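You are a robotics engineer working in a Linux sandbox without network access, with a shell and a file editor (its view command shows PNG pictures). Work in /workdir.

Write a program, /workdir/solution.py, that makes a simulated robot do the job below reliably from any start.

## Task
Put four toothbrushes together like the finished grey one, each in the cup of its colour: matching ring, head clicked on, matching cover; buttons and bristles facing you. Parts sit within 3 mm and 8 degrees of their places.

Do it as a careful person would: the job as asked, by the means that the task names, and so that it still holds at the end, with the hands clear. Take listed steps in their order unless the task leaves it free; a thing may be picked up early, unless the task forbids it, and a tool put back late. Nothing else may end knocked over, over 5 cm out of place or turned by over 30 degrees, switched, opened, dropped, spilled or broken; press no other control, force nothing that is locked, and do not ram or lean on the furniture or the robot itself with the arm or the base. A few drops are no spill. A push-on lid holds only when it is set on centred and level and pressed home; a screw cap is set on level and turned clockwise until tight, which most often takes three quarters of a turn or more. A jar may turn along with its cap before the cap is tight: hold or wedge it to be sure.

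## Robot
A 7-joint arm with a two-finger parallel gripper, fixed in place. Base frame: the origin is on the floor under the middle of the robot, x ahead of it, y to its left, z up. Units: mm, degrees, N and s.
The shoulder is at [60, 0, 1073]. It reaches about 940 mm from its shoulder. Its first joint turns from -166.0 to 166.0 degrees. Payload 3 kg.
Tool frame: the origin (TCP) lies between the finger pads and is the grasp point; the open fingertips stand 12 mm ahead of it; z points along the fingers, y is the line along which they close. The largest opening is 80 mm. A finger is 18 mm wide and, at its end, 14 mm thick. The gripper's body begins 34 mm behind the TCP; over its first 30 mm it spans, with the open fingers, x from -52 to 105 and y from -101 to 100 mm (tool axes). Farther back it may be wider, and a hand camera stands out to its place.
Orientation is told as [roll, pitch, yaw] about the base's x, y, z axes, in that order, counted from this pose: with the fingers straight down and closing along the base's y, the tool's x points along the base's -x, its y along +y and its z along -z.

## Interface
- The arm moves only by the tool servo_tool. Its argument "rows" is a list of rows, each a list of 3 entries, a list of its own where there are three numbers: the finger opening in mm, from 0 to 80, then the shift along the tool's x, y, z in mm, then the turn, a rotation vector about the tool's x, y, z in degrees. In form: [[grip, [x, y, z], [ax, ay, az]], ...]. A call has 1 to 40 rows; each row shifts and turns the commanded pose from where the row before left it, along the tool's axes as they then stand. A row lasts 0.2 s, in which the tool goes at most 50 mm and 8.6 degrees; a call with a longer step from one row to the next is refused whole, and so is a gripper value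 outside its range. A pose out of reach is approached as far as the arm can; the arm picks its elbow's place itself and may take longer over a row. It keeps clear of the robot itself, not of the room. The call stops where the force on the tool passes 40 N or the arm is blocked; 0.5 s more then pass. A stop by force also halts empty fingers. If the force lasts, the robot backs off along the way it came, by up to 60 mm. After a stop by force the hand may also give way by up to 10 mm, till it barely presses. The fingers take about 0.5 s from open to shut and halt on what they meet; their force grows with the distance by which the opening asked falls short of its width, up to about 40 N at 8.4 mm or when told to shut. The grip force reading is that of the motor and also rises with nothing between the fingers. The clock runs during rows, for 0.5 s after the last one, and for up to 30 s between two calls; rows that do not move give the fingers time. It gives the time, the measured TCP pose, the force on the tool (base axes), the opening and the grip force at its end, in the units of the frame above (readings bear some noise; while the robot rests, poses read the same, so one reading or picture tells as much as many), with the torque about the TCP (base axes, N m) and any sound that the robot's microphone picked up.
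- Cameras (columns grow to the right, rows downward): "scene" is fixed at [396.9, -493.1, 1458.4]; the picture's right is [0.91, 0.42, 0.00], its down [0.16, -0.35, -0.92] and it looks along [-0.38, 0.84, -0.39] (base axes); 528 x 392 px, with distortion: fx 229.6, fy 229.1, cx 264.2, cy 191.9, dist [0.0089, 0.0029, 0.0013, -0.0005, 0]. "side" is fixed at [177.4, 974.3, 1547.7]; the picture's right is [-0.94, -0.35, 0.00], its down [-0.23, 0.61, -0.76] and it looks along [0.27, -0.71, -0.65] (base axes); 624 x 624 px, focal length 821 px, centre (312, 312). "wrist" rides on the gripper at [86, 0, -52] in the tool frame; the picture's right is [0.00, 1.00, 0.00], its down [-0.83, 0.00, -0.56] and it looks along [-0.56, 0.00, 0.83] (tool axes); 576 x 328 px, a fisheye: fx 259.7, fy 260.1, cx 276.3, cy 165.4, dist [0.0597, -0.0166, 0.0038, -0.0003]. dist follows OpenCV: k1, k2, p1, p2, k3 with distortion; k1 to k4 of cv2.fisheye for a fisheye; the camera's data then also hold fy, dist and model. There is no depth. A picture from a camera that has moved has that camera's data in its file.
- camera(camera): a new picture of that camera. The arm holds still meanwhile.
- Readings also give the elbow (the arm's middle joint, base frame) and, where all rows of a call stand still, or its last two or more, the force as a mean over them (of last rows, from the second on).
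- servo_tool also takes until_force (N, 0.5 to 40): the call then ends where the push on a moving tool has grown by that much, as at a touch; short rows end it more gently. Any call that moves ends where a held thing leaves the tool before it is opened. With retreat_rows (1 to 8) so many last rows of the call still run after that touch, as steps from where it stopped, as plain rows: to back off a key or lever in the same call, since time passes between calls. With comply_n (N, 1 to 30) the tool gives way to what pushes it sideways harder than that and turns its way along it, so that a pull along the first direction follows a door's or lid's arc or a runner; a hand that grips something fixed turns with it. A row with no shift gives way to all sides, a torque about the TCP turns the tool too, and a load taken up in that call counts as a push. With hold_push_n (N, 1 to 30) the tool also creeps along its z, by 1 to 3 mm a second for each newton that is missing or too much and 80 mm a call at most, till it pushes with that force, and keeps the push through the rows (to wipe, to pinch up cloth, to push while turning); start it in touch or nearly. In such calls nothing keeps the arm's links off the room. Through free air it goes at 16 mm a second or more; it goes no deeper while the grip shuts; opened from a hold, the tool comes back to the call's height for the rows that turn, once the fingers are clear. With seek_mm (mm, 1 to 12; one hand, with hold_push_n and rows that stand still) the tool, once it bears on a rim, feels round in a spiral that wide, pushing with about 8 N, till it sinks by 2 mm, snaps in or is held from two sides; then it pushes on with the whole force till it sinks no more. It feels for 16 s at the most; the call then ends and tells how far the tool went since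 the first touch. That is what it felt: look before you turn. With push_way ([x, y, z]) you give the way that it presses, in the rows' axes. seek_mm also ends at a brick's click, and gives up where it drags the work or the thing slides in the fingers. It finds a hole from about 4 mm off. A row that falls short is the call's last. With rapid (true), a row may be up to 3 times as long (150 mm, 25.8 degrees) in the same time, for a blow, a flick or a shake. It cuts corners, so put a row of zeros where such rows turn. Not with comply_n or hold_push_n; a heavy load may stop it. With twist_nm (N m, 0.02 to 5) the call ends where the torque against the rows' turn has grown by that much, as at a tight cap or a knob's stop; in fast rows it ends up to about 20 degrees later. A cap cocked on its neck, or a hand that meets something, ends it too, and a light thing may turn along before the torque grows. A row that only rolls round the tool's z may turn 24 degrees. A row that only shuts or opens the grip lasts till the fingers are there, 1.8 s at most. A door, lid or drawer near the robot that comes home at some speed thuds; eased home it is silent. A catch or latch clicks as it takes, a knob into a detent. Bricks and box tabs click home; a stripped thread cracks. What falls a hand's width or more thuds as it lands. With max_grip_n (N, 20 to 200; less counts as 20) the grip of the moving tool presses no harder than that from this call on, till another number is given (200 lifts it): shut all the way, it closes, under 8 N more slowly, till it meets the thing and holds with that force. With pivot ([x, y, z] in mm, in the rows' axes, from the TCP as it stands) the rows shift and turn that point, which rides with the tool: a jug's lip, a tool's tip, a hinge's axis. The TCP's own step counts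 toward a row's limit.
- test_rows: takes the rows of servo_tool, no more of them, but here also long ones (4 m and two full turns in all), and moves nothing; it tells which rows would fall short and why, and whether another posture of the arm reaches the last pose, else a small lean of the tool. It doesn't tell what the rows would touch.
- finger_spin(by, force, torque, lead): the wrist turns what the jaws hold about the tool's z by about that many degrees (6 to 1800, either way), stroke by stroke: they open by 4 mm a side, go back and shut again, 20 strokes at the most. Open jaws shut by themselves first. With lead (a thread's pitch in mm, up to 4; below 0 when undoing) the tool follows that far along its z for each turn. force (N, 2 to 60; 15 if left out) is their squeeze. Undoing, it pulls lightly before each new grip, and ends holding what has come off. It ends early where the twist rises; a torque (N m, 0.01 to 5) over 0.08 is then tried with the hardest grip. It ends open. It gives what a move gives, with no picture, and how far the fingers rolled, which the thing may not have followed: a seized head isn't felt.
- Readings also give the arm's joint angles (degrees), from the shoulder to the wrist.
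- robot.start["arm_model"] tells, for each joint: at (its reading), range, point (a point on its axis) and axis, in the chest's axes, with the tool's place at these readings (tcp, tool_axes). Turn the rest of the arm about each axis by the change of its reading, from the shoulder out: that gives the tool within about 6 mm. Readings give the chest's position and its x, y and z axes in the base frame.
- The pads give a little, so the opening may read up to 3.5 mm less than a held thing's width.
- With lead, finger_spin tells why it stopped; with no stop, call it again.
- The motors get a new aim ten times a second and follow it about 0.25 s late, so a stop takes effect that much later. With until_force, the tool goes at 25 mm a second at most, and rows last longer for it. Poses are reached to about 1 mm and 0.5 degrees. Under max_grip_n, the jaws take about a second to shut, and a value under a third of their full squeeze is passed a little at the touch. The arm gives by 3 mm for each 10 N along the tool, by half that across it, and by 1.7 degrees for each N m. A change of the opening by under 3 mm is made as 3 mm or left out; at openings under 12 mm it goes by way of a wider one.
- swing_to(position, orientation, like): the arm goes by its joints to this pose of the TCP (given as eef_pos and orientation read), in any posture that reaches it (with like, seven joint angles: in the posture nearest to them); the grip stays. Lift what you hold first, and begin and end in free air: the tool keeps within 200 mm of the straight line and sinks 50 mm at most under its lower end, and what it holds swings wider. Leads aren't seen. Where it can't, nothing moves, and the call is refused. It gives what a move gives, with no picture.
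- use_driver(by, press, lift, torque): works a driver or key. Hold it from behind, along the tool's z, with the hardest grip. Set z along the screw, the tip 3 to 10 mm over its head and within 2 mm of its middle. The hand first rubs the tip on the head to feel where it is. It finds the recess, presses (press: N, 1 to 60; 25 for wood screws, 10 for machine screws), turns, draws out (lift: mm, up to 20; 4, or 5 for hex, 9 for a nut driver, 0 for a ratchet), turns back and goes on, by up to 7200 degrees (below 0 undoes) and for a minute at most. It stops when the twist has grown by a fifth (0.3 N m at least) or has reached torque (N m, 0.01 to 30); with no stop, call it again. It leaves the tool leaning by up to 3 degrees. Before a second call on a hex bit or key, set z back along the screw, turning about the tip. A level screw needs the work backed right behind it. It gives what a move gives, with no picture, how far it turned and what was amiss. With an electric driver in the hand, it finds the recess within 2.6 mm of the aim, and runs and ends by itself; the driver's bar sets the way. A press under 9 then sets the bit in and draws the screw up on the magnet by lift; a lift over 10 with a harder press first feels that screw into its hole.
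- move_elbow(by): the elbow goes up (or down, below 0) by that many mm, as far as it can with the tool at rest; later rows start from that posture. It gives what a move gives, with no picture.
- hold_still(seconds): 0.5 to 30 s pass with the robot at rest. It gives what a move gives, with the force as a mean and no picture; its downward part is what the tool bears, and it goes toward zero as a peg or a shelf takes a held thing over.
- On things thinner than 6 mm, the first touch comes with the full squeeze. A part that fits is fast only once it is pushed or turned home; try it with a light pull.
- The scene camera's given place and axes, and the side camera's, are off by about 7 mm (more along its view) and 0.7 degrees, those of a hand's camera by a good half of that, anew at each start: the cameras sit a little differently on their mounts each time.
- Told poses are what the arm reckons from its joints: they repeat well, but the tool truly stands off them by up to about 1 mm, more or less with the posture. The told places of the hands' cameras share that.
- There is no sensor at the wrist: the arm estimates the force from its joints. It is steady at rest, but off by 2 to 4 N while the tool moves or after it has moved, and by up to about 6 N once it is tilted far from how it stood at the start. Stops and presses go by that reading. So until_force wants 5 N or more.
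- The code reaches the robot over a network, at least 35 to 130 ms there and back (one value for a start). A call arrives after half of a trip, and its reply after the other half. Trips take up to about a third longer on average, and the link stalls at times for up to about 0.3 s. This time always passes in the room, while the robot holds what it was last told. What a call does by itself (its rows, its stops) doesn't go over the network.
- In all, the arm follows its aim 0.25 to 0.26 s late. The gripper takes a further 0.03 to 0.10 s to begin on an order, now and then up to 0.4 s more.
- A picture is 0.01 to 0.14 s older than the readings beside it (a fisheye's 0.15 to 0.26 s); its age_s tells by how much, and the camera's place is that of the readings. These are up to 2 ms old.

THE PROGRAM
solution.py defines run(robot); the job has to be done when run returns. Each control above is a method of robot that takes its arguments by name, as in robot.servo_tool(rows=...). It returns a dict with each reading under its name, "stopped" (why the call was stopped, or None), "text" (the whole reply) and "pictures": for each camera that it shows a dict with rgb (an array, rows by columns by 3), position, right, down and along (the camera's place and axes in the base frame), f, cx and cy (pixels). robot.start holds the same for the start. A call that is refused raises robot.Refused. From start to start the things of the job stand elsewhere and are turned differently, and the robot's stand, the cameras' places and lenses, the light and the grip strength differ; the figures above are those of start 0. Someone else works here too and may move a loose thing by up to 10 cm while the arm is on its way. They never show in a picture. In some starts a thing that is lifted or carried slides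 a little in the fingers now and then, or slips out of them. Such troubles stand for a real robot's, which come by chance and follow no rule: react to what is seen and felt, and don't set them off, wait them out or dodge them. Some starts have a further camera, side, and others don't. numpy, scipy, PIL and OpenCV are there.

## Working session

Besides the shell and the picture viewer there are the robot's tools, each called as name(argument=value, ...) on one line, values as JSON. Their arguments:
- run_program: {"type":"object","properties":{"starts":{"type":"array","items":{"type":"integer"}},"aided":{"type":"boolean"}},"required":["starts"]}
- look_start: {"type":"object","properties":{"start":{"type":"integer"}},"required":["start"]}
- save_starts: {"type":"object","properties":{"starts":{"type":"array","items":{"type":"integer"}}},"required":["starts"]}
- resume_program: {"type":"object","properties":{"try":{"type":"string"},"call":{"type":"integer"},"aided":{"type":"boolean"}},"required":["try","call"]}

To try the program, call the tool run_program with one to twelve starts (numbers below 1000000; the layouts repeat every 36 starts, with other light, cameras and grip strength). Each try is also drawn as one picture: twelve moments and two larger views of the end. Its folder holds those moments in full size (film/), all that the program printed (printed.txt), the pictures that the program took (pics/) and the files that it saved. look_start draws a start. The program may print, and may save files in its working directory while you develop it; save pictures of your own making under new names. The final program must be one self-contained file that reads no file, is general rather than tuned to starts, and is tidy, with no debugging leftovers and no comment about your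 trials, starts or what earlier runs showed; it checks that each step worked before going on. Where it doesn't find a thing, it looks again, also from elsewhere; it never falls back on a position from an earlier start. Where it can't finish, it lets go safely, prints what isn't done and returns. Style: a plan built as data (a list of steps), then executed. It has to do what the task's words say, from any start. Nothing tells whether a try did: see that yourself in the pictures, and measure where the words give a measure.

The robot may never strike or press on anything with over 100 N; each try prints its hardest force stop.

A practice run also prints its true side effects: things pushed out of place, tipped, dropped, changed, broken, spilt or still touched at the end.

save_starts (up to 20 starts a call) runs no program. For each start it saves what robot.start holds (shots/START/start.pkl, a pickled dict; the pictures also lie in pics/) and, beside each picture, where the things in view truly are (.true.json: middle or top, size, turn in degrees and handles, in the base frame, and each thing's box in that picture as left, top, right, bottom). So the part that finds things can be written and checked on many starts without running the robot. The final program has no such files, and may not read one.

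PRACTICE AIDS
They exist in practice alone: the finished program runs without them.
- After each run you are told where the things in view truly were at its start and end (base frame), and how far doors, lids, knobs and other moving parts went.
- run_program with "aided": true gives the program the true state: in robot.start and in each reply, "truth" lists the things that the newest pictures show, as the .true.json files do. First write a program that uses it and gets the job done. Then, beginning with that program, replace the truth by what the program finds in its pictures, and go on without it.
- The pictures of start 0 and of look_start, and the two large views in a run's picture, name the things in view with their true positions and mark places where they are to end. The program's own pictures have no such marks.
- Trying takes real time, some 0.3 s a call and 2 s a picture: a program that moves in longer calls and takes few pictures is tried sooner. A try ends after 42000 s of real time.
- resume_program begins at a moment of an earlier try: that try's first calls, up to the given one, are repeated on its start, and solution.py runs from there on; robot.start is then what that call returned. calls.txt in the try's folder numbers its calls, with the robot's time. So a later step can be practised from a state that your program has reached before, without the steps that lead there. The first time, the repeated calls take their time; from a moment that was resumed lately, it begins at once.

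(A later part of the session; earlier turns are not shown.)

```bash
cd /workdir; wc -l src/*.py; cat src/f_work.py | head -420
```

```text
  179 src/a_base.py
  464 src/b_view.py
  164 src/c_arm.py
  220 src/d_room.py
  389 src/e_scene.py
  411 src/f_work.py
 1827 total
# ---------------------------------------------------------------- the skills

HOVER = 50  # the hand pauses this far above a grasp or a seat
TOUCH = 6


class Worker:
    """Carries out the steps of a plan."""

    def __init__(self, robot):
        self.arm = Arm(robot)
        self.scene = Scene(self.arm)
        self.held = self.hold = None  # the part in the fingers, and the tool's pose in its frame
        self.width = 0  # what the fingers read with that hold
        self.faults = []

    # -- getting about

    def load(self):
        """The fingers and what they hold, as points in the tool frame; the part may slide down."""
        points = [fingers(*sorted((self.arm.grip, self.arm.opening)))]
        for body in replace(self.held, pose=inv(self.hold)).bodies if self.held else []:
            points += [body, body + 10 * Z]
        return np.vstack(points)

    def travel(self, goal):
        if not self.held:
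            self.arm.unwind()
        self.arm.keep_elbow_up()
        front = -self.scene.frame[:3, 1]
        try:
            self.arm.move(*self.scene.terrain().route(self.arm.pose, goal, self.load(), front, self.scene.worktop))
        except Setback:
            self.scene.blocked.append(goal)
            raise

    def in_sight(self, part, tool, terrain):
        lens = (tool @ self.scene.camera.mount)[:3, 3]
        return terrain.gaps(np.linspace(part.centre, lens, 60)[8:])[3] > 0

    def look_at(self, part, yaws, offset=HOVER * Z):
        """A close picture of a part, from whichever of the yaws gives the best view."""
        terrain, around = self.scene.terrain(), self.scene.terrain(without=self.scene.stack_of(part))
        options = []
        for yaw in yaws:
            tool = tool_pose(part.centre + offset, yaw)
            for _ in range(3):
                tool = within_reach(tool)
                tool[2, 3] = max(tool[2, 3], terrain.safe_height(tool, self.load()))
            flaws = terrain.failures(tool) + (not self.in_sight(part, tool, around))
            turned_back = abs(wrap(tool_terms(tool)[1] - yaw))
            options.append((norm(tool[:3, 3] - part.centre) + 3 * turned_back + 300 * flaws, tool))
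        self.travel(min(options, key=lambda option: option[0])[1])
        return self.scene.look()

    def find_front(self, handle):
        """Go round a standing handle until its button is seen; gives that view."""
        for side in (0, 70, 140, -70, -140):
            yaw = bearing(self.scene.frame[:3, 1]) + side
            view = self.look_at(handle, [yaw], 95 * Z - 60 * heading(yaw))
            face(handle, [view])
            if handle.faced:
                handle.pose = handle.pose @ turn(spin_error(handle, view) * Z)
                return view
        raise Setback("its button is not seen")

    # -- picking up

    def choose(self, part, goals, stack=()):
        for move in self.scene.moves(part, goals, stack)[:20]:
            stops = [shift(height * Z) @ pose @ move.hold for pose in (part.pose, move.goal)
                     for height in (HOVER, 0, HOVER)]
            if self.arm.can_reach(*stops):
                self.arm.grip = move.width + 2 * GAP
                return move
        raise Setback("there is no room to grasp it")

    def fetch(self, part, goals, stack=()):
        """Look at a part closely and lift it in a grasp that suits one of the goals; gives that goal."""
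        move = self.choose(part, goals(), stack)
        across, fan = np.array([70, -70, 110, -110]), np.array([0, 25, -25])
        if part.upright:
            sides = [tool_terms(part.pose @ move.hold)[1] + across]
        else:
            sides = [bearing(part.axis) + turns for turns in (fan, across, fan + 180)]
        views = [self.look_at(part, yaws) for yaws in sides]
        around = self.scene.terrain(without=[part])
        for _ in range(3):
            grasp = part.pose @ move.hold
            self.travel(shift(HOVER * Z) @ grasp)
            views.append(self.scene.look())
            settle(part, views)
            if part.kind == "head" and part.upright:
                self.scene.square_up(part, views)
            clear = [view for view in views if self.in_sight(part, view.tool, around)] or views
            if rate(part, clear[-1:]) < FOUND / 2:
                raise Setback("it is not where it was")
            if is_near(grasp, part.pose @ move.hold, 4, 8):
                break
            move = self.choose(part, goals(), stack)
        else:
            raise Setback("its pose stays unclear")
        print("   grasp", round(move.cost), round(move.hold[2, 3]), [(round(t[1]), round(norm(t[2]))) for t in (tool_terms(part.pose @ move.hold), tool_terms(move.goal @ move.hold))])  # dev
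        self.pinch(part, move)
        # Closing has centred the part between the pads and squared it to them.
        slip = (inv(part.pose @ move.hold) @ self.arm.pose)[:3, 3] * (1, 0, 1)
        self.held, self.hold, self.width = part, move.hold @ shift(slip), self.arm.opening
        self.scene.loose.remove(part)
        self.lift()
        if self.has_slid():
            self.let_go(part.pose)
            raise Setback("it slid in the fingers")
        self.check_hold(self.scene.look())
        return move.goal

    def lift(self):
        """Lift the held part and, near the worktop's edge, draw it in as far as there is room."""
        terrain, load, clear = self.scene.terrain(), self.load(), shift(20 * Z) @ self.arm.pose
        ends = [shift(length * heading(angle)) @ clear for length in (0, 15, 30, 45) for angle in range(0, 360, 30)]
        ends.sort(key=lambda end: -min(depth_inside(self.scene.worktop, end[:3, 3]), 40))
        roomy = (end for end in ends if all(terrain.clearance(pose, load) > 4 for pose in between(clear, end, 5, 5)))
        end = next(roomy, clear) if self.held.small else clear
        self.arm.move(clear, end, shift((HOVER - 20) * Z) @ end, step=12)

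    def pinch(self, part, move):
        grasp = part.pose @ move.hold
        if all(self.arm.lower(shift(height * Z) @ grasp, TOUCH) + height > 3 for height in (25, 0, 0)):
            self.scene.blocked.append(grasp)
            raise Setback("something is in the way of the fingers")
        self.arm.set_grip(0, GENTLE if part.small else FIRM)
        for _ in range(3):  # a head that is caught askew comes round with each new grip
            if part.kind == "head" and part.upright and self.arm.opening >= move.width:
                self.arm.set_grip(move.width + 2 * GAP)
                self.arm.set_grip(0, FIRM)
        least = move.width - 1.8 if part.kind == "cover" and move.exact else move.width * .4
        print("   w", self.arm.opening)  # dev
        if not least < self.arm.opening < move.width + 2.2:
            raise Setback(f"the fingers closed to {self.arm.opening:.0f} mm")

    def has_slid(self):
        """A handle tapers towards its top, so the opening tells whether it has slid down, and how far."""
        if self.held.kind != "handle" or self.held.fallen or self.arm.opening > self.width - 1.2:
            return False
        self.width = self.arm.opening
        self.hold = moved_to(self.hold, np.interp(self.width, (10, 23), (160, 124)) * Z)
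        print("   slid", self.width)  # dev
        return True

    def check_hold(self, view):
        """See how the part sits in the fingers now; it may have slid down or swung. Tells whether
        it seems askew beyond that."""
        if self.arm.opening < EMPTY:
            raise Setback("it slipped out of the fingers")
        expected = replace(self.held, pose=view.tool @ inv(self.hold))
        if expected.kind == "handle" or expected.tint == "pale":
            return self.has_slid()
        poses = [shift(-slide * Z) @ expected.pose for slide in np.arange(0, min(expected.shape.size[2], 30), 4)]
        axes = turn(tilt_between(view.tool[:3, 2], -Z)) @ view.tool
        trials = [replace(expected, pose=pose) for pose in poses]
        fit(trials, [view], (.1, .1, 2, .05, 1, .05), (8, 5, 3, 2, 2), axes, held=True)
        seen = best_of(trials)
        fits_better = seen.match > max(FOUND / 3, 1.5 * rate(expected, [view], held=True))
        if fits_better and norm(seen.foot - expected.foot) > 1.5:
            print("   hold", round(seen.match, 2), round(rate(expected, [view], held=True), 2), ((seen.foot - expected.foot) @ axes[:3, :3]).round(1), rotvec_of(inv(view.tool) @ seen.pose @ self.hold).round(1))  # dev
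            self.hold = inv(seen.pose) @ view.tool
        return seen.small and seen.match < FOUND

    # -- putting down

    def release(self, twist=0):
        self.held = None
        self.arm.set_grip(self.arm.opening + 2 * GAP)
        if twist:
            self.arm.move(shift(1.5 * Z) @ self.arm.pose @ turn(twist * Y))
        self.arm.rise(HOVER)

    def slide_on(self, seat, entry):
        """Lower the held part onto its seat; where it lands on the rim, feel around for the way in."""
        front = bearing(-self.scene.frame[:3, 1])
        around = [radius * heading(front + angle) for radius in (2, 4) for angle in range(0, 360, 120 // radius)]
        if self.held.kind == "handle":  # its foot can swing far along the pads
            swing = unit(np.cross((seat @ self.hold)[:3, 1], Z))
            around = [length * swing for length in (3, -3, 6, -6, 9, -9, 12, -12, 15, -15)] + around
        self.arm.lower(shift((entry + 6) * Z) @ seat @ self.hold, TOUCH)
        depths = itertools.chain([3], itertools.repeat(8))  # what glides on freely needs only a touch
        for attempt, offset in enumerate([0 * X] * 2 + around):
            for enough, depth in zip((3, entry - 7), depths):
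                short = self.arm.lower(shift(offset - depth * Z) @ seat @ self.hold, TOUCH + 2) - depth
                print("   short", round(short, 1))  # dev
                if short < enough:
                    return
            if attempt:
                self.arm.move(shift(offset + (short + 4) * Z) @ seat @ self.hold, step=4)
            elif self.check_hold(self.scene.look()):
                break
        raise Setback("it does not go on")

    def click(self):
        """Press down, harder and harder, until a click is heard; tells whether it is."""
        for force in (20, 28, 34):
            self.arm.lower(shift(-28 * Z) @ self.arm.pose, force)
            print("   push", force, self.arm.sounds)  # dev
            if "snap" in self.arm.sounds or "click" in self.arm.sounds:
                return True
        return False

    def sits_right(self, part, view):
        seen = replace(part)
        freedom = (.2, .2, 20, .02, .02, 30) if part.small else (.5, .5, .5, .02, .02, .02)
        fit([seen], [view], freedom, WIDE)
        error = inv(part.pose) @ seen.pose
        print("   seen", round(seen.match, 2), error[:3, 3].round(1), rotvec_of(error).round(0))  # dev
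        return seen.match > FOUND / 3 and abs(error[2, 3]) < 3 and norm(rotvec_of(error)) < 8

    def put_down(self, spot):
        self.travel(shift(HOVER * Z) @ spot @ self.hold)
        self.check_hold(self.scene.look())
        if not self.held.small and replace(self.held, pose=spot).upright:
            self.slide_on(spot, STANDS[self.held.kind][1])
        self.let_go(spot)

    def let_go(self, spot):
        part = self.held
        for twist in (0, 15, -15):  # to wipe off what clings to a pad
            if self.arm.lower(shift(-8 * Z) @ spot @ self.hold, TOUCH) > 11:
                self.arm.lower(shift(-8 * Z) @ spot @ self.hold, TOUCH)
            self.release(twist)
            if not (part.small and self.arm.feels_something()):
                break
        self.arm.set_grip(self.width + 2 * GAP)
        part.pose = levelled(replace(part, pose=spot)).pose
        self.scene.loose.append(part)

    # -- the steps

    def explore(self):
        self.scene.explore()

    def review(self):
        self.withdraw()
        self.scene.review()

    def fit_on(self, part, colour):
        stack = self.scene.stacks[colour]
        if part.kind == "handle" and not part.faced:
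            self.find_front(part)
        seat = self.fetch(part, lambda: seats(part, stack[-1]), stack)
        self.travel(shift(HOVER * Z) @ seat @ self.hold)
        view = self.scene.look()
        self.check_hold(view)
        if part.kind in ("ring", "head"):
            seat = shift(self.scene.track(stack, view)) @ seat
        self.arm.sounds = ""
        self.slide_on(seat, part.shape.entry)
        if self.arm.opening < EMPTY:
            raise Setback("it slipped out of the fingers")
        if part.kind == "head" and not self.click():
            self.faults.append(f"the {colour} brush's head has not clicked")
        part.pose = part.seat_on(stack[-1])
        self.release()
        if not self.sits_right(part, self.scene.look()):
            raise Setback("it is not seen in its place")
        stack.append(part)

    def square(self, colour):
        """Turn a handle in its cup, a little at a time, until its button faces the robot."""
        cup, handle, *_ = stack = self.scene.stacks[colour]
        for _ in range(12):
            self.scene.track(stack, self.find_front(handle))
            spin = rotvec_of(inv(cup.pose) @ handle.pose)[2]
            print("   spin", round(spin, 1))  # dev
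            if abs(spin) < 4.5:
                return
            goal = handle.pose @ turn(-np.clip(spin, -20, 20) * Z)
            move = self.choose(handle, [Goal(0, goal)])
            self.travel(shift(HOVER * Z) @ handle.pose @ move.hold)
            self.pinch(handle, move)
            self.arm.move(goal @ move.hold)
            handle.pose = goal
            self.release()
        self.faults.append(f"the {colour} brush does not face the front")

    def set_aside(self, part):
        """Stand a part on a free spot of the board; a small one may take several goes."""
        for _ in range(3):
            self.put_down(self.fetch(part, partial(self.scene.resting_poses, part)))
            if part.upright or not (part.small and self.scene.can_stand_up(part)):
                return

    def inspect(self, colour):
        """Note what a brush lacks, or that it no longer stands right."""
        stack = self.scene.stacks[colour]
        if KINDS[len(stack):]:
            self.faults.append(f"the {colour} brush lacks its {', '.join(KINDS[len(stack):])}")
        elif not self.sits_right(stack[-1], self.look_at(stack[-1], [bearing(self.scene.frame[:3, 1])])):
            self.faults.append(f"the {colour} brush stands askew")

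    def put_back(self):
        if self.held and self.arm.feels_something():
            self.put_down(self.held.pose)

    def withdraw(self):
        """Set down whatever is still held, open the fingers and go up over everything."""
        if self.held and self.arm.opening > EMPTY:
            self.arm.lower(shift(-self.arm.height_over(self.scene.frame) * Z) @ self.arm.pose, TOUCH)
        self.held = None
        if self.arm.grip == 0:
            self.arm.set_grip(self.arm.opening + 2 * GAP)
        position, yaw, _ = tool_terms(self.arm.pose)
        self.travel(within_reach(tool_pose(np.append(position[:2], self.scene.frame[2, 3] + 290), yaw)))
        self.arm.grip = 80.0


# ---------------------------------------------------------------- the plan

# `purpose` is the colour of a brush and the kind of part that it is about to get.
Step = namedtuple("Step", "action arguments purpose", defaults=((), None))
Option = namedtuple("Option", "cost colour part aside")
EASY = 20  # a move that costs more is worth avoiding
PATIENCE = 12  # so many steps may be spent on one purpose
LAG = .8  # each brush is built so many parts behind its neighbour, which leaves room for the hand


def best_option(scene, stack, worlds):
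    """The easiest way to get a brush its next part. `worlds` has the parts as they stand before each
    fit so far, and `aside` tells before which of those the part is to be set aside, if at all."""
    colour = stack[0].colour
    options = [Option(np.inf, colour, None, None)]
    choice = [part for part in scene.loose if part in worlds[-1] and is_next(part, stack)]
    for part in sorted(choice, key=lambda part: norm(part.foot - stack[0].foot)):
        # What lies behind the rack is better fetched before the brushes wall it in.
        delays = 6 * scene.is_behind_rack(part) * np.arange(len(worlds)).clip(max=5)
        if part.upright:
            cost = least_cost(scene.moves(part, seats(part, stack[-1]), stack, worlds[-1])) + delays[-1]
            options.append(Option(cost, colour, part, None))
            if cost < EASY:
                break
        if part.small or not part.upright or options[-1].cost == np.inf:
            earliest = 0 if part.small or not part.upright else len(worlds) - 1
            for moment in reversed(range(earliest, len(worlds))):
                cost = least_cost(picks(part, scene.terrain(worlds[moment], [part]))) + delays[moment]
                options.append(Option(cost + EASY + part.upright * moment / 4, colour, part, moment))
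    return min(options, key=lambda option: option.cost)


def make_plan(scene, spent):
    """The steps that are left, up to where the scene has to be surveyed again."""
    stacks = {colour: list(stack) for colour, stack in scene.stacks.items()}
    worlds, stages = [scene.parts], []
    hemmed_in = [part.colour for part in scene.loose if part.kind == "handle" and part.fallen
                 and not (scene.is_behind_rack(part) or scene.can_stand_up(part))]

    def urgency(stack):
        """A fallen handle that is hemmed in, or a part that gives trouble, waits until the board is emptier."""
        colour, kind = stack[0].colour, KINDS[len(stack)]
        troubles = spent[colour, kind] // (2 if kind == "cover" else 4)
        return len(stack) + LAG * list(stacks).index(colour) + 2 * troubles + 2.5 * (colour in hemmed_in)

    while due := [stack for stack in stacks.values()
                  if KINDS[len(stack):] and spent[stack[0].colour, KINDS[len(stack)]] < PATIENCE]:
        due.sort(key=urgency)
        options = (best_option(scene, stack, worlds) for stack in due)
        nothing = Option(np.inf, due[0][0].colour, None, None)
        cost, colour, part, aside = next((option for option in options if option.part), nothing)
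        stack = stacks[colour]
        purpose = colour, KINDS[len(stack)]
        print(f"{colour[0]}{purpose[1][:2]}:{cost:.0f}" + ("" if aside is None else f"@{aside}"), end=" ")  # dev
        stages.append([])
        review = Step(Worker.review, (), purpose)
        if part is None:
            return sum(stages, []) + [review]
        if aside is not None:
            stages[aside].insert(0, Step(Worker.set_aside, (part,), purpose))
            if not part.small:
                return sum(stages[:aside], []) + [stages[aside][0], review]
        if part.kind == "head":
            stages[-1].append(Step(Worker.square, (colour,), purpose))
        stages[-1].append(Step(Worker.fit_on, (part, colour), purpose))
        stack.append(replace(part, pose=part.seat_on(stack[-1])))
        worlds.append([stack[-1] if other is part else other for other in worlds[-1]])
    return sum(stages, [])


def execute(plan, worker, spent):
    """Carry out steps until one goes wrong; tells whether all went well."""
    print()  # dev
    for action, arguments, purpose in plan:
        spent[purpose] += 1
        print(action.__name__, *arguments, worker.arm.robot.n)  # dev
        try:
            action(worker, *arguments)
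        except (Setback, worker.arm.robot.Refused) as trouble:
            print("SETBACK", worker.arm.robot.n, action.__name__.replace("_", " "), *arguments[:1], "-", trouble)  # dev
            print("Setback in", action.__name__.replace("_", " "), *arguments[:1], "-", trouble)  # final
            return False
    return True


def run(robot):
    worker, spent = Worker(robot), Counter()
    if not any(execute([Step(Worker.explore)], worker, spent) for _ in range(2)):
        print("Not done: the parts were not found.")
        return
    while plan := make_plan(worker.scene, spent):
        if not execute(plan, worker, spent):
            execute([Step(Worker.put_back)], worker, spent)
            execute([Step(Worker.review)], worker, spent)
    for step in [Step(Worker.inspect, (colour,)) for colour in worker.scene.stacks] + [Step(Worker.withdraw)]:
        execute([step], worker, spent)
    for fault in worker.faults:
        print(f"Not done: {fault}.")
```

```bash
cd /workdir; cat src/a_base.py src/c_arm.py
```

```text
"""Assemble four toothbrushes in the cups of their colours.

The wrist camera surveys the worktop and part models are fitted to the outlines in its pictures.
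A plan (a list of steps) is built from that and then executed. Every step looks at its part again,
picks a grasp that clears the surroundings, and is checked by touch and by sight.
Units are mm, degrees and N; poses are 4 x 4 matrices in the base frame.
"""
import itertools
from collections import Counter, namedtuple
from contextlib import suppress
from copy import copy
from dataclasses import dataclass, replace
from functools import partial

import cv2
import numpy as np
from numpy.linalg import inv, norm
from scipy import ndimage, optimize
from scipy.spatial.transform import Rotation

# ---------------------------------------------------------------- geometry

X, Y, Z = np.eye(3)


def unit(v):
    return v / (norm(v, axis=-1, keepdims=True) + 1e-12)


def shift(v):
    pose = np.eye(4)
    pose[:3, 3] = v
    return pose


def turn(rotvec):
    pose = np.eye(4)
    pose[:3, :3] = cv2.Rodrigues(np.radians(rotvec, dtype=float))[0]
    return pose


def turn_about(point, rotvec):
    return shift(point) @ turn(rotvec) @ shift(-point)


def rotvec_of(pose):
    return Rotation.from_matrix(pose[:3, :3]).as_rotvec(degrees=True)


def tilt_between(a, b):
    """The shortest rotation vector that takes direction a to direction b."""
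    axis = np.cross(a, b)
    return unit(axis) * np.degrees(np.arctan2(norm(axis), a @ b))


def moved_to(pose, position):
    return shift(position - pose[:3, 3]) @ pose


def apply(pose, points):
    return points @ pose[:3, :3].T + pose[:3, 3]


def bearing(v):
    return np.degrees(np.arctan2(v[1], v[0]))


def heading(angle):
    return turn(angle * Z)[:3, 0]


def wrap(angle):
    return (angle + 180) % 360 - 180


def depth_inside(points, point):
    """How far a point is inside the hull of the points, seen from above."""
    return cv2.pointPolygonTest(cv2.convexHull(points[:, :2].astype(np.float32)), point[:2].tolist(), True)


def lattice(*axes):
    return np.stack(np.meshgrid(*axes, indexing="ij"), -1).astype(float)


def box(xs, ys, zs):
    return lattice(xs, ys, zs).reshape(-1, 3)


def lathe(*profile):
    """Points of a round body, from (radius, height) pairs."""
    angles = np.linspace(0, 2 * np.pi, 36, endpoint=False)
    return np.array([(r * np.cos(a), r * np.sin(a), z) for r, z in profile for a in angles])


# ---------------------------------------------------------------- parts

COLOURS = ("yellow", "pink", "teal", "blue")

# A part's frame has its origin under its foot, z along its axis and its front towards -y.
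#   pieces: its convex bodies, whose outline shows above the height `hidden` while it stands
#   extras: further bodies that only take up room
#   marks:  flat patches of another tint, with the way that they face and a step to beside them
#   seat:   where its foot belongs on the part below it, and `entry`: how far it slides on
Shape = namedtuple("Shape", "size pieces hidden extras marks seat entry", defaults=(-1, [], [], (0, 0, 0), 0))
Mark = namedtuple("Mark", "tint corners normal aside")
SHAPES = {
    "cup": Shape((38, 38, 26), [lathe((17.5, 0), (19.2, 26))], hidden=16),
    "handle": Shape((27, 27, 135), [lathe((13.5, 0), (13.5, 105), (12.9, 115), (12, 122), (11, 131), (9.7, 135))],
                    hidden=36, extras=[lathe((4, 135), (4, 166))],
                    marks=[Mark("white", box((-6, 6), (-14.2, -12.3), (53, 103)), -Y, 38 * Z)],
                    entry=27),
    "ring": Shape((19, 19, 9), [lathe((9.5, 0), (9.5, 9))], seat=(0, 0, 135), entry=31),
    "head": Shape((14, 14, 84), [lathe((7, 0), (7, 24), (4, 36))],
                  extras=[box((-6.3, 6.3), (-12, 3), (60, 84))],
                  marks=[Mark("blue", box((-1.8, 1.8), (-12, -11.5), (63.5, 81.3)), -Y, 5.3 * X),
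                         Mark("blue", box((-1.8, 1.8), (-12, -3.2), (80.5, 81.3)), Z, 5.3 * X)],
                  seat=(0, 0, 9), entry=22),
    "cover": Shape((17.5, 20.8, 28.8), [box((-8.75, 8.75), (-10.4, 10.4), (0, 28.8))],
                   seat=(0, -5, 57.6), entry=27),
}
KINDS = tuple(SHAPES)  # from the bottom up
NECK = lathe((3.5, 38), (3.5, 58))  # of a head; it shows well only when that lies


@dataclass(eq=False)
class Part:
    kind: str
    colour: str
    pose: np.ndarray
    match: float = 0.0  # the share of its outline that the last fit found
    faced: bool = False  # whether its front has been seen

    def __str__(self):
        return f"{self.colour} {self.kind}"

    @property
    def shape(self):
        return SHAPES[self.kind]

    @property
    def foot(self):
        return self.pose[:3, 3]

    @property
    def axis(self):
        return self.pose[:3, 2]

    @property
    def centre(self):
        return self.foot + self.axis * self.shape.size[2] / 2

    @property
    def upright(self):
        return self.axis[2] > .995

    @property
    def fallen(self):
        return self.axis[2] < .8

    @property
    def small(self):
        return self.kind in ("ring", "cover")

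    @property
    def tint(self):
        return "pale" if self.colour == "white" and self.fallen else self.colour

    @property
    def bodies(self):
        return [apply(self.pose, body) for body in self.shape.pieces + self.shape.extras]

    def turned(self, rotvec):
        """Its pose after a turn about its centre."""
        return turn_about(self.centre, rotvec) @ self.pose

    def seat_on(self, below):
        return below.pose @ shift(self.shape.seat)


# ---------------------------------------------------------------- the arm

DOWN = turn(180 * Y)  # the tool with its fingers down, at no yaw
SHOULDER = np.array([60.0, 0.0, 1073.0])
MIDDLE_YAW = 45  # the yaw, counted from the arm's bearing, with the last joint at mid-range
GENTLE, FIRM = 20, 200  # limits of the grip
EMPTY = 1.5  # shut fingers read less than this


class Setback(Exception):
    """Something did not go as it should."""


def tool_pose(position, yaw, tilt=(0, 0, 0)):
    return shift(position) @ turn(tilt) @ turn(yaw * Z) @ DOWN


def tool_terms(pose):
    """The position, yaw and tilt of a pose, with the yaw wound as the last joint can take it."""
    tilt = tilt_between(-Z, pose[:3, 2])
    middle = bearing(pose[:3, 3] - SHOULDER) + MIDDLE_YAW
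    return pose[:3, 3], middle + wrap(bearing(-(turn(-tilt) @ pose)[:3, 0]) - middle), tilt


def between(start, goal, step, swing):
    """Poses on the straight way to a goal, at most `step` mm and about `swing` degrees apart."""
    first, last = tool_terms(start), tool_terms(goal)
    length, yaw, tilt = (norm(b - a) for a, b in zip(first, last))
    count = int(max(length / step, np.hypot(yaw + tilt / 3, tilt) / swing)) + 1
    return [tool_pose(*(a + (b - a) * k / count for a, b in zip(first, last))) for k in range(1, count + 1)]


def wrist_and_elbow(pose, sway=0.0):
    """Roughly where the wrist and the elbow are for a tool pose, with the elbow up or swayed aside."""
    along = pose[:3, 2]
    back = pose[:3, 3] - 207 * along
    elbow = SHOULDER + 300 * Z
    for _ in range(2):
        wrist = back + 88 * unit(elbow - back - along * (along @ (elbow - back)))
        span, way = norm(wrist - SHOULDER), unit(wrist - SHOULDER)
        out = np.clip((span ** 2 + 327 ** 2 - 393 ** 2) / (2 * span), -327, 327)
        up = unit(Z - way * way[2] + sway * (way[1] * X - way[0] * Y))
        elbow = SHOULDER + out * way + np.sqrt(327 ** 2 - out ** 2) * up
    return wrist, elbow


def stretch(pose):
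    """How far the wrist is from the shoulder; the arm is straight at 720 mm."""
    return norm(wrist_and_elbow(pose)[0] - SHOULDER)


def comfortable(pose):
    """Whether the arm holds this pose well inside its reach and its joints' ranges."""
    wrist, elbow = wrist_and_elbow(pose)
    forearm = unit(wrist - elbow) @ pose[:3, :3]
    position, yaw, _ = tool_terms(pose)
    rolls = wrap(np.array([bearing(-forearm), yaw - bearing(position - SHOULDER)]) - MIDDLE_YAW)
    return 260 < norm(wrist - SHOULDER) < 695 and abs(rolls).max() < 146 and forearm[2] < .94


def leftward(place):
    """What lies at a place is easiest for the arm to stand up with its top pointing this way."""
    return heading(bearing(place - SHOULDER) + 85)


def within_reach(pose):
    """The pose, drawn in towards the robot and turned back as far as the arm needs."""
    position, yaw, tilt = tool_terms(pose)
    middle = bearing(position - SHOULDER) + MIDDLE_YAW
    pose = tool_pose(position, np.clip(yaw, middle - 138, middle + 138), tilt)
    while stretch(pose) > 680:
        pose = shift(5 * unit((SHOULDER - position) * (1, 1, 0))) @ pose
    return pose


class Arm:
    def __init__(self, robot):
        self.robot = robot
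        self.reading = robot.start
        self.grip = self.opening
        self.squeeze = GENTLE
        self.sounds = ""

    @property
    def pose(self):
        pose = shift(self.reading["eef_pos"])
        pose[:3, :3] = Rotation.from_euler("xyz", self.reading["orientation"], degrees=True).as_matrix()
        return pose @ DOWN

    @property
    def opening(self):
        return float(np.clip(self.reading["gripper_width"], 0, 80))

    def _rows(self, goals, step, swing):
        poses = [self.pose]
        for goal in goals:
            if len(poses) == 1 or not np.allclose(poses[-1], goal):
                poses += between(poses[-1], goal, step, swing) + [goal]
        changes = [inv(a) @ b for a, b in zip(poses, poses[1:])]
        return [[self.grip, change[:3, 3].tolist(), rotvec_of(change).tolist()] for change in changes]

    def _still(self, count):
        return [[self.grip, [0, 0, 0], [0, 0, 0]]] * count

    def _send(self, rows, **options):
        """Run rows; tells whether they were stopped."""
        for first in range(0, len(rows), 40):
            self.reading = self.robot.servo_tool(rows=rows[first:first + 40], max_grip_n=self.squeeze, **options)
            self.sounds += str(self.reading.get("heard") or "")
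            if self.reading["stopped"] or "out of reach" in self.reading["text"]:
                return True
        return False

    def can_reach(self, *goals):
        return "would fall short" not in self.robot.test_rows(rows=self._rows(goals, 300, 60))

    def move(self, *goals, step=40):
        """Go through free air and come to rest."""
        if self._send(self._rows(goals, step, 8) + self._still(2)):
            raise Setback(f"the arm fell short ({self.reading['stopped'] or 'out of reach'})")

    def lower(self, goal, force):
        """Line up over a goal and go slowly down to it, or until a touch of that force.
        Tells how far above the goal the tool ends."""
        lined_up = shift(max(self.height_over(goal) - 2, 0) * Z) @ goal
        self._send(self._rows([lined_up, goal], 4, 2), until_force=force)
        return self.height_over(goal)

    def height_over(self, pose):
        return self.pose[2, 3] - pose[2, 3]

    def rise(self, height):
        self.move(shift(height * Z) @ self.pose, step=12)

    def set_grip(self, opening, squeeze=GENTLE):
        self.grip, self.squeeze = float(min(opening, 80)), squeeze
        if self._send(self._still(4)):  # the jolt of the first touch can halt the fingers
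            self._send(self._still(4))

    def feels_something(self):
        """Shut the fingers; tells whether there is anything between them."""
        self.set_grip(0, self.squeeze)
        return self.opening > EMPTY

    def unwind(self):
        """An upper arm that has rolled over comes back only with the hand drawn in, high up."""
        if abs(self.reading["joint angles"][2]) > 85:
            print("   unwind", self.reading["joint angles"])  # dev
            ahead = bearing(self.pose[:3, 3] - SHOULDER)
            drawn_in = tool_pose(SHOULDER + 400 * heading(ahead) + 120 * Z, ahead)
            with suppress(Setback):
                self.rise(-self.height_over(drawn_in))
            self.move(drawn_in)
            for _ in range(2):
                self.reading = self.robot.move_elbow(by=100)

    def keep_elbow_up(self):
        usual = wrist_and_elbow(self.pose)[1]
        if norm(usual - self.reading["elbow"]) > 70:
            print("   elbow", round(norm(usual - self.reading["elbow"])), end=" ")  # dev
            self.reading = self.robot.move_elbow(by=float(max(usual[2] - self.reading["elbow"][2], 0) + 20))
            print(round(norm(usual - self.reading["elbow"])))  # dev
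```

View /workdir/runs/045_start3027/film.png

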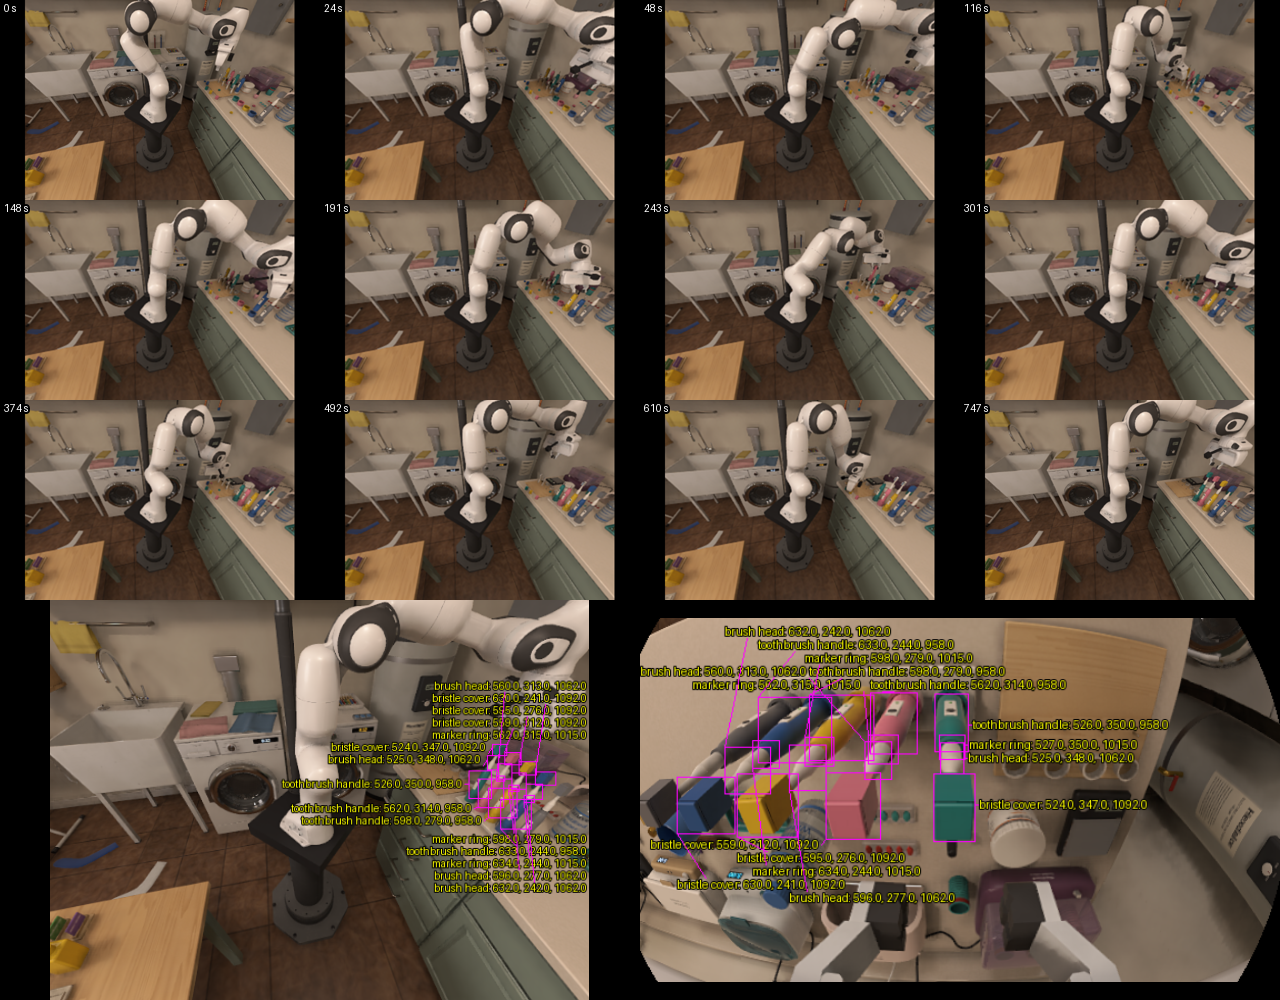

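```bash
cd /workdir; awk '{printf "%s:%s%s ", $1,$2,substr($4,1,1)}' runs/045_start3027/calls.txt; echo; cat peek.py mont.py; ls runs/045_start3027/pics | head -5; ls runs/045_start3027/pics | wc -l; ls runs/045_start3027/film
```

```text
1:1.6s 2:2.9s 3:2.9c 4:6.5s 5:6.5c 6:9.0s 7:9.0c 8:10.9s 9:11.0c 10:12.9s 11:13.0c 12:17.9s 13:18.0c 14:19.9s 15:20.0c 16:21.9s 17:21.9c 18:23.9s 19:23.9c 20:26.1s 21:26.1c 22:28.1s 23:28.1c 24:31.1s 25:31.1c 26:33.0s 27:33.1c 28:35.4s 29:35.5c 30:37.6s 31:37.6c 32:43.2s 33:43.2c 34:45.2s 35:45.2c 36:48.4s 37:48.4c 38:50.6s 39:50.6c 40:80.6t 41:90.6s 42:90.7c 43:99.4s 44:100.4s 45:100.4c 46:102.8s 47:105.2s 48:107.1s 49:109.5s 50:109.5c 51:116.2s 52:116.2c 53:120.2s 54:122.1s 55:124.3s 56:126.4s 57:127.9s 58:128.5t 59:131.8s 60:131.9c 61:136.1s 62:136.2c 63:138.6s 64:140.9s 65:142.4s 66:144.8s 67:144.8c 68:148.5s 69:148.5c 70:150.5s 71:153.5s 72:155.1s 73:157.2s 74:157.2c 75:157.9t 76:162.0s 77:162.0c 78:166.9s 79:166.9c 80:169.3s 81:171.7s 82:173.2s 83:175.6s 84:175.6c 85:181.3s 86:181.3c 87:183.3s 88:186.4s 89:187.9s 90:190.1s 91:190.1c 92:190.8t 93:195.2s 94:195.2c 95:199.5s 96:199.6c 97:201.9s 98:204.3s 99:206.2s 100:209.2s 101:209.2c 102:214.4s 103:214.4c 104:216.2s 105:219.4s 106:221.3s 107:223.5s 108:223.5c 109:224.2t 110:229.1s 111:229.2c 112:234.2s 113:234.3c 114:236.7s 115:239.0s 116:240.6s 117:242.9s 118:243.0c 119:248.2s 120:248.3c 121:250.2s 122:251.9s 123:253.3s 124:253.3c 125:254.7s 126:256.1s 127:257.7s 128:259.2s 129:260.6s 130:262.1s 131:265.2s 132:266.8s 133:268.9s 134:268.9c 135:269.6t 136:273.4s 137:273.4c 138:277.3s 139:277.3c 140:279.7s 141:282.1s 142:284.0s 143:287.2s 144:287.2c 145:291.7s 146:291.7c 147:293.5s 148:296.6s 149:298.4s 150:300.5s 151:300.6c 152:304.3s 153:304.3c 154:304.5t 155:309.2s 156:309.2c 157:312.7s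 158:312.7c 159:315.2s 160:317.5s 161:319.1s 162:321.4s 163:321.4c 164:325.4s 165:325.5c 166:327.7s 167:329.9s 168:331.6s 169:333.6s 170:335.2s 171:337.3s 172:337.3c 173:338.1t 174:344.0s 175:344.1c 176:349.2s 177:349.2c 178:351.8s 179:354.1s 180:355.7s 181:358.1s 182:358.1c 183:361.0s 184:361.0c 185:363.0s 186:365.9s 187:367.9s 188:370.0s 189:370.0c 190:370.7t 191:374.2s 192:374.2c 193:377.9s 194:377.9c 195:380.4s 196:382.7s 197:384.6s 198:387.0s 199:387.0c 200:391.5s 201:391.6c 202:393.4s 203:396.7s 204:398.2s 205:400.4s 206:400.4c 207:404.3s 208:404.3c 209:404.5t 210:409.2s 211:409.3c 212:412.8s 213:412.8c 214:415.2s 215:417.6s 216:419.1s 217:421.5s 218:421.5c 219:425.7s 220:425.7c 221:428.0s 222:430.6s 223:432.0s 224:434.1s 225:435.6s 226:437.8s 227:437.8c 228:438.3t 229:442.6s 230:442.7c 231:446.9s 232:447.0c 233:449.4s 234:451.7s 235:453.7s 236:456.9s 237:456.9c 238:461.7s 239:461.7c 240:463.7s 241:466.6s 242:468.6s 243:470.7s 244:470.8c 245:471.7t 246:476.1s 247:476.1c 248:479.6s 249:479.6c 250:482.0s 251:484.4s 252:486.9s 253:488.4s 254:491.5s 255:493.6s 256:493.7c 257:495.6s 258:495.7c 259:497.6s 260:497.6c 261:499.6s 262:499.6c 263:501.8s 264:501.8c 265:503.8s 266:503.8c 267:506.7s 268:506.8c 269:508.7s 270:508.8c 271:511.1s 272:511.1c 273:513.3s 274:513.3c 275:518.9s 276:518.9c 277:520.9s 278:520.9c 279:524.0s 280:524.1c 281:526.2s 282:526.3c 283:531.7t 284:536.6s 285:536.7c 286:541.1s 287:541.2c 288:543.6s 289:545.9s 290:547.9s 291:550.2s 292:550.3c 293:553.9s 294:554.0c 295:555.8s 296:559.0s 297:560.5s 298:562.7s 299:562.7c 300:566.6s 301:566.7c 302:566.9t 303:571.4s 304:571.4c 305:574.9s 306:574.9c 307:577.3s 308:579.7s 309:581.2s 310:583.6s 311:583.6c 312:587.2s 313:587.2c 314:589.5s 315:592.0s 316:593.5s 317:595.4s 318:596.9s 319:599.1s 320:599.1c 321:599.7t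 322:603.8s 323:603.9c 324:607.3s 325:607.4c 326:609.8s 327:612.1s 328:614.0s 329:617.4s 330:617.4c 331:621.8s 332:621.8c 333:623.8s 334:626.6s 335:628.7s 336:630.3s 337:632.4s 338:632.4c 339:636.1s 340:636.2c 341:636.4t 342:640.7s 343:640.7c 344:644.2s 345:644.2c 346:646.7s 347:649.0s 348:650.5s 349:652.9s 350:652.9c 351:656.5s 352:656.5c 353:659.0s 354:661.6s 355:663.1s 356:665.2s 357:666.8s 358:668.9s 359:668.9c 360:669.4t 361:675.0s 362:675.0c 363:679.7s 364:679.7c 365:682.1s 366:684.5s 367:686.4s 368:689.8s 369:689.8c 370:694.5s 371:694.6c 372:696.5s 373:699.6s 374:701.1s 375:703.3s 376:703.3c 377:703.8t 378:707.8s 379:707.8c 380:711.3s 381:711.3c 382:713.7s 383:716.0s 384:718.0s 385:721.4s 386:721.4c 387:725.5s 388:725.6c 389:727.5s 390:730.5s 391:732.3s 392:734.4s 393:734.4c 394:738.6s 395:738.6c 396:740.7s 397:740.8c 398:742.9s 399:742.9c 400:745.0s 401:745.1c 402:746.9s 
import sys,pickle,cv2
def run(robot):
    sys.stdout=open('/workdir/exp.txt','a',buffering=1)
    r=robot.start
    print([r.get(k) for k in ('t','eef_pos','orientation','ft_force','torque','gripper_width','stopped')])
    c=robot.camera(camera='wrist'); p=c['pictures']['wrist']
    pickle.dump((r,c),open('/workdir/peek.pkl','wb'))
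    cv2.imwrite('/workdir/v/peek.png',p['rgb'][...,::-1])
    print([(t['name'][-6:],t['centre'],t['yaw'],t['tilt']) for t in c['truth'] if 'centre' in t and 'handle' in t['name']])
import sys,numpy as np,cv2
run=sys.argv[1]; ns=[int(a) for a in sys.argv[2:]]
ims=[]
for n in ns:
    im=cv2.imread(f'{run}/pics/{n:03d}_wrist.png'); cv2.putText(im,str(n),(5,20),0,.6,(0,255,255),2); ims.append(im)
while len(ims)%3: ims.append(0*ims[0])
cv2.imwrite('v/m.png',np.vstack([np.hstack(ims[i:i+3]) for i in range(0,len(ims),3)]))
000_scene.json
000_scene.png
000_side.json
000_side.png
000_wrist.json
262
00_0s.png
01_24s.png
02_48s.png
03_116s.png
04_148s.png
05_191s.png
06_243s.png
07_301s.png
08_374s.png
09_492s.png
10_610s.png
11_747s.png
```

```bash
cd /workdir; cat > peek.py <<'E'
import sys,pickle,cv2
def run(robot):
    sys.stdout=open('/workdir/exp.txt','a',buffering=1)
    r=robot.start
    print([r.get(k) for k in ('t','eef_pos','orientation','ft_force','torque','gripper_width','grasp_force','stopped','heard')])
    print(r['text'][:600])
    c=robot.camera(camera='wrist'); p=c['pictures']['wrist']
    pickle.dump((r,c),open('/workdir/peek.pkl','wb'))
    cv2.imwrite('/workdir/v/peek.png',p['rgb'][...,::-1])
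    print([(t['name'][-6:],t['centre'],t['yaw'],t['tilt']) for t in c['truth'] if 'centre' in t and t['centre'][2]>940 and any(k in t['name'] for k in ('handle','head','cover','ring'))])
E
cp peek.py solution.py; : > exp.txt
```

```text
(no output)
```

resume_program(try="045_start3027", call=334, aided=true)

```text
start 3027: the program ran to its end; ended at 627 s after 1 calls; force stops 1, the hardest at 313 N; side effects: tb cover yellow is still touched; picture: runs/046_start3027/film.png
truly, at the start (base frame, mm): toothbrush handle middle [483.0, 508.0, 950.0], turned -45.0 degrees; marker ring middle [401.0, 421.0, 872.0], turned -150.0 degrees; bristle cover middle [306.0, 385.0, 874.0], turned 72.0 degrees; toothbrush handle middle [444.0, 547.0, 950.0], turned -45.0 degrees; marker ring middle [652.0, 372.0, 864.0], turned 60.0 degrees; bristle cover middle [407.0, 307.0, 874.0], turned -110.0 degrees; toothbrush handle middle [404.0, 587.0, 950.0], turned -45.0 degrees; marker ring middle [526.0, 211.0, 864.0], turned 101.0 degrees; bristle cover middle [349.0, 350.0, 874.0], turned -98.0 degrees; toothbrush handle middle [523.0, 468.0, 950.0], turned -45.0 degrees; marker ring middle [258.0, 500.0, 864.0], turned -176.0 degrees; bristle cover middle [292.0, 454.0, 882.0], turned 160.0 degrees; brush head middle [365.0, 548.0, 910.0], turned -45.0 degrees; brush head middle [405.0, 509.0, 910.0], turned -45.0 degrees; brush head middle [445.0, 469.0, 910.0], turned -45.0 degrees; brush head middle [485.0, 430.0, 910.0], turned -45.0 degrees
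truly, at the end (base frame, mm): toothbrush handle middle [527.0, 350.0, 958.0], turned -45.0 degrees; marker ring middle [527.0, 351.0, 1015.0], turned -139.0 degrees; bristle cover middle [306.0, 385.0, 874.0], turned 72.0 degrees; toothbrush handle middle [562.0, 314.0, 958.0], turned -46.0 degrees; marker ring middle [562.0, 315.0, 1015.0], turned -61.0 degrees; bristle cover middle [407.0, 307.0, 874.0], turned -110.0 degrees; toothbrush handle middle [597.0, 278.0, 959.0], turned -48.0 degrees; marker ring middle [597.0, 278.0, 1016.0], turned 140.0 degrees; bristle cover middle [592.0, 274.0, 1100.0], turned -44.0 degrees; toothbrush handle middle [633.0, 244.0, 958.0], turned -45.0 degrees; marker ring middle [634.0, 244.0, 1015.0], turned 140.0 degrees; bristle cover middle [630.0, 241.0, 1092.0], turned 135.0 degrees; brush head middle [365.0, 548.0, 910.0], turned -45.0 degrees; brush head middle [560.0, 312.0, 1062.0], turned -45.0 degrees; brush head middle [594.0, 276.0, 1062.0], turned -40.0 degrees; brush head middle [631.0, 242.0, 1062.0], turned -44.0 degrees
```

```bash
cd /workdir; cp clean.py solution.py; cat exp.txt; python - <<'E'
import cv2,numpy as np
n=0;m={}
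for l in open('runs/045_start3027/calls.txt'):
    a=l.split()
    if a[3]=='camera': n+=1; m[int(a[0])]=n
print({k:v for k,v in m.items() if 320<k<340})
E
ls runs/045_start3027/pics | tail -3
```

```text
[626.6, [599.1, 281.8, 1113.6], [-0.1, -2.0, 45.1], [0.9, 0.2, -2.1], [0.02, 0.4, -0.06], 17.4, 21.0, 'stopped in row 12: the force on the tool passed its limit at 313 N (the readings are from after the stop); the commanded pose is now the measured one', None]
t: 626.6
eef_pos: [599.1, 281.8, 1113.6]
orientation: [-0.1, -2.0, 45.1]
ft_force: [0.9, 0.2, -2.1]
torque: [0.02, 0.4, -0.06]
gripper_width: 17.4
grasp_force: 21.0
joint angles: [44.8, 8.2, -18.4, 102.7, 3.4, 67.6, -19.8]
elbow: [165.0, 68.0, 1375.0]
joints allow a turn about the tool's z of: [140.0, -190.0]
chest position: [0.4, 0.1, 1072.8]
chest axes: [[1.0, 0.0, -0.0002], [0.0, 1.0, -0.0001], [0.0002, 0.0001, 1.0]]
stops so far: 1, the hardest at 313 N
stopped in row 12: the force on the tool passed its limit at 313 N (the readings are from after the stop); the commanded pose is now the m
[('handle', [527.0, 350.0, 958.0], -45.0, 0), ('r ring', [527.0, 351.0, 1015.0], -139.0, 0), ('handle', [562.0, 314.0, 958.0], -46.0, 0), ('r ring', [562.0, 315.0, 1015.0], -61.0, 0), ('handle', [597.0, 278.0, 959.0], -48.0, 1), ('r ring', [597.0, 278.0, 1016.0], 140.0, 1), (' cover', [592.0, 274.0, 1100.0], -44.0, 4), ('handle', [633.0, 244.0, 958.0], -45.0, 0), ('r ring', [634.0, 244.0, 1015.0], 140.0, 0), (' cover', [630.0, 241.0, 1092.0], 135.0, 0), ('h head', [560.0, 312.0, 1062.0], -45.0, 0), ('h head', [594.0, 276.0, 1062.0], -40.0, 1), ('h head', [631.0, 242.0, 1062.0], -44.0, 0)]
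{323: 104, 325: 105, 330: 106, 332: 107, 338: 108}
444_wrist.png
446_wrist.json
446_wrist.png
```

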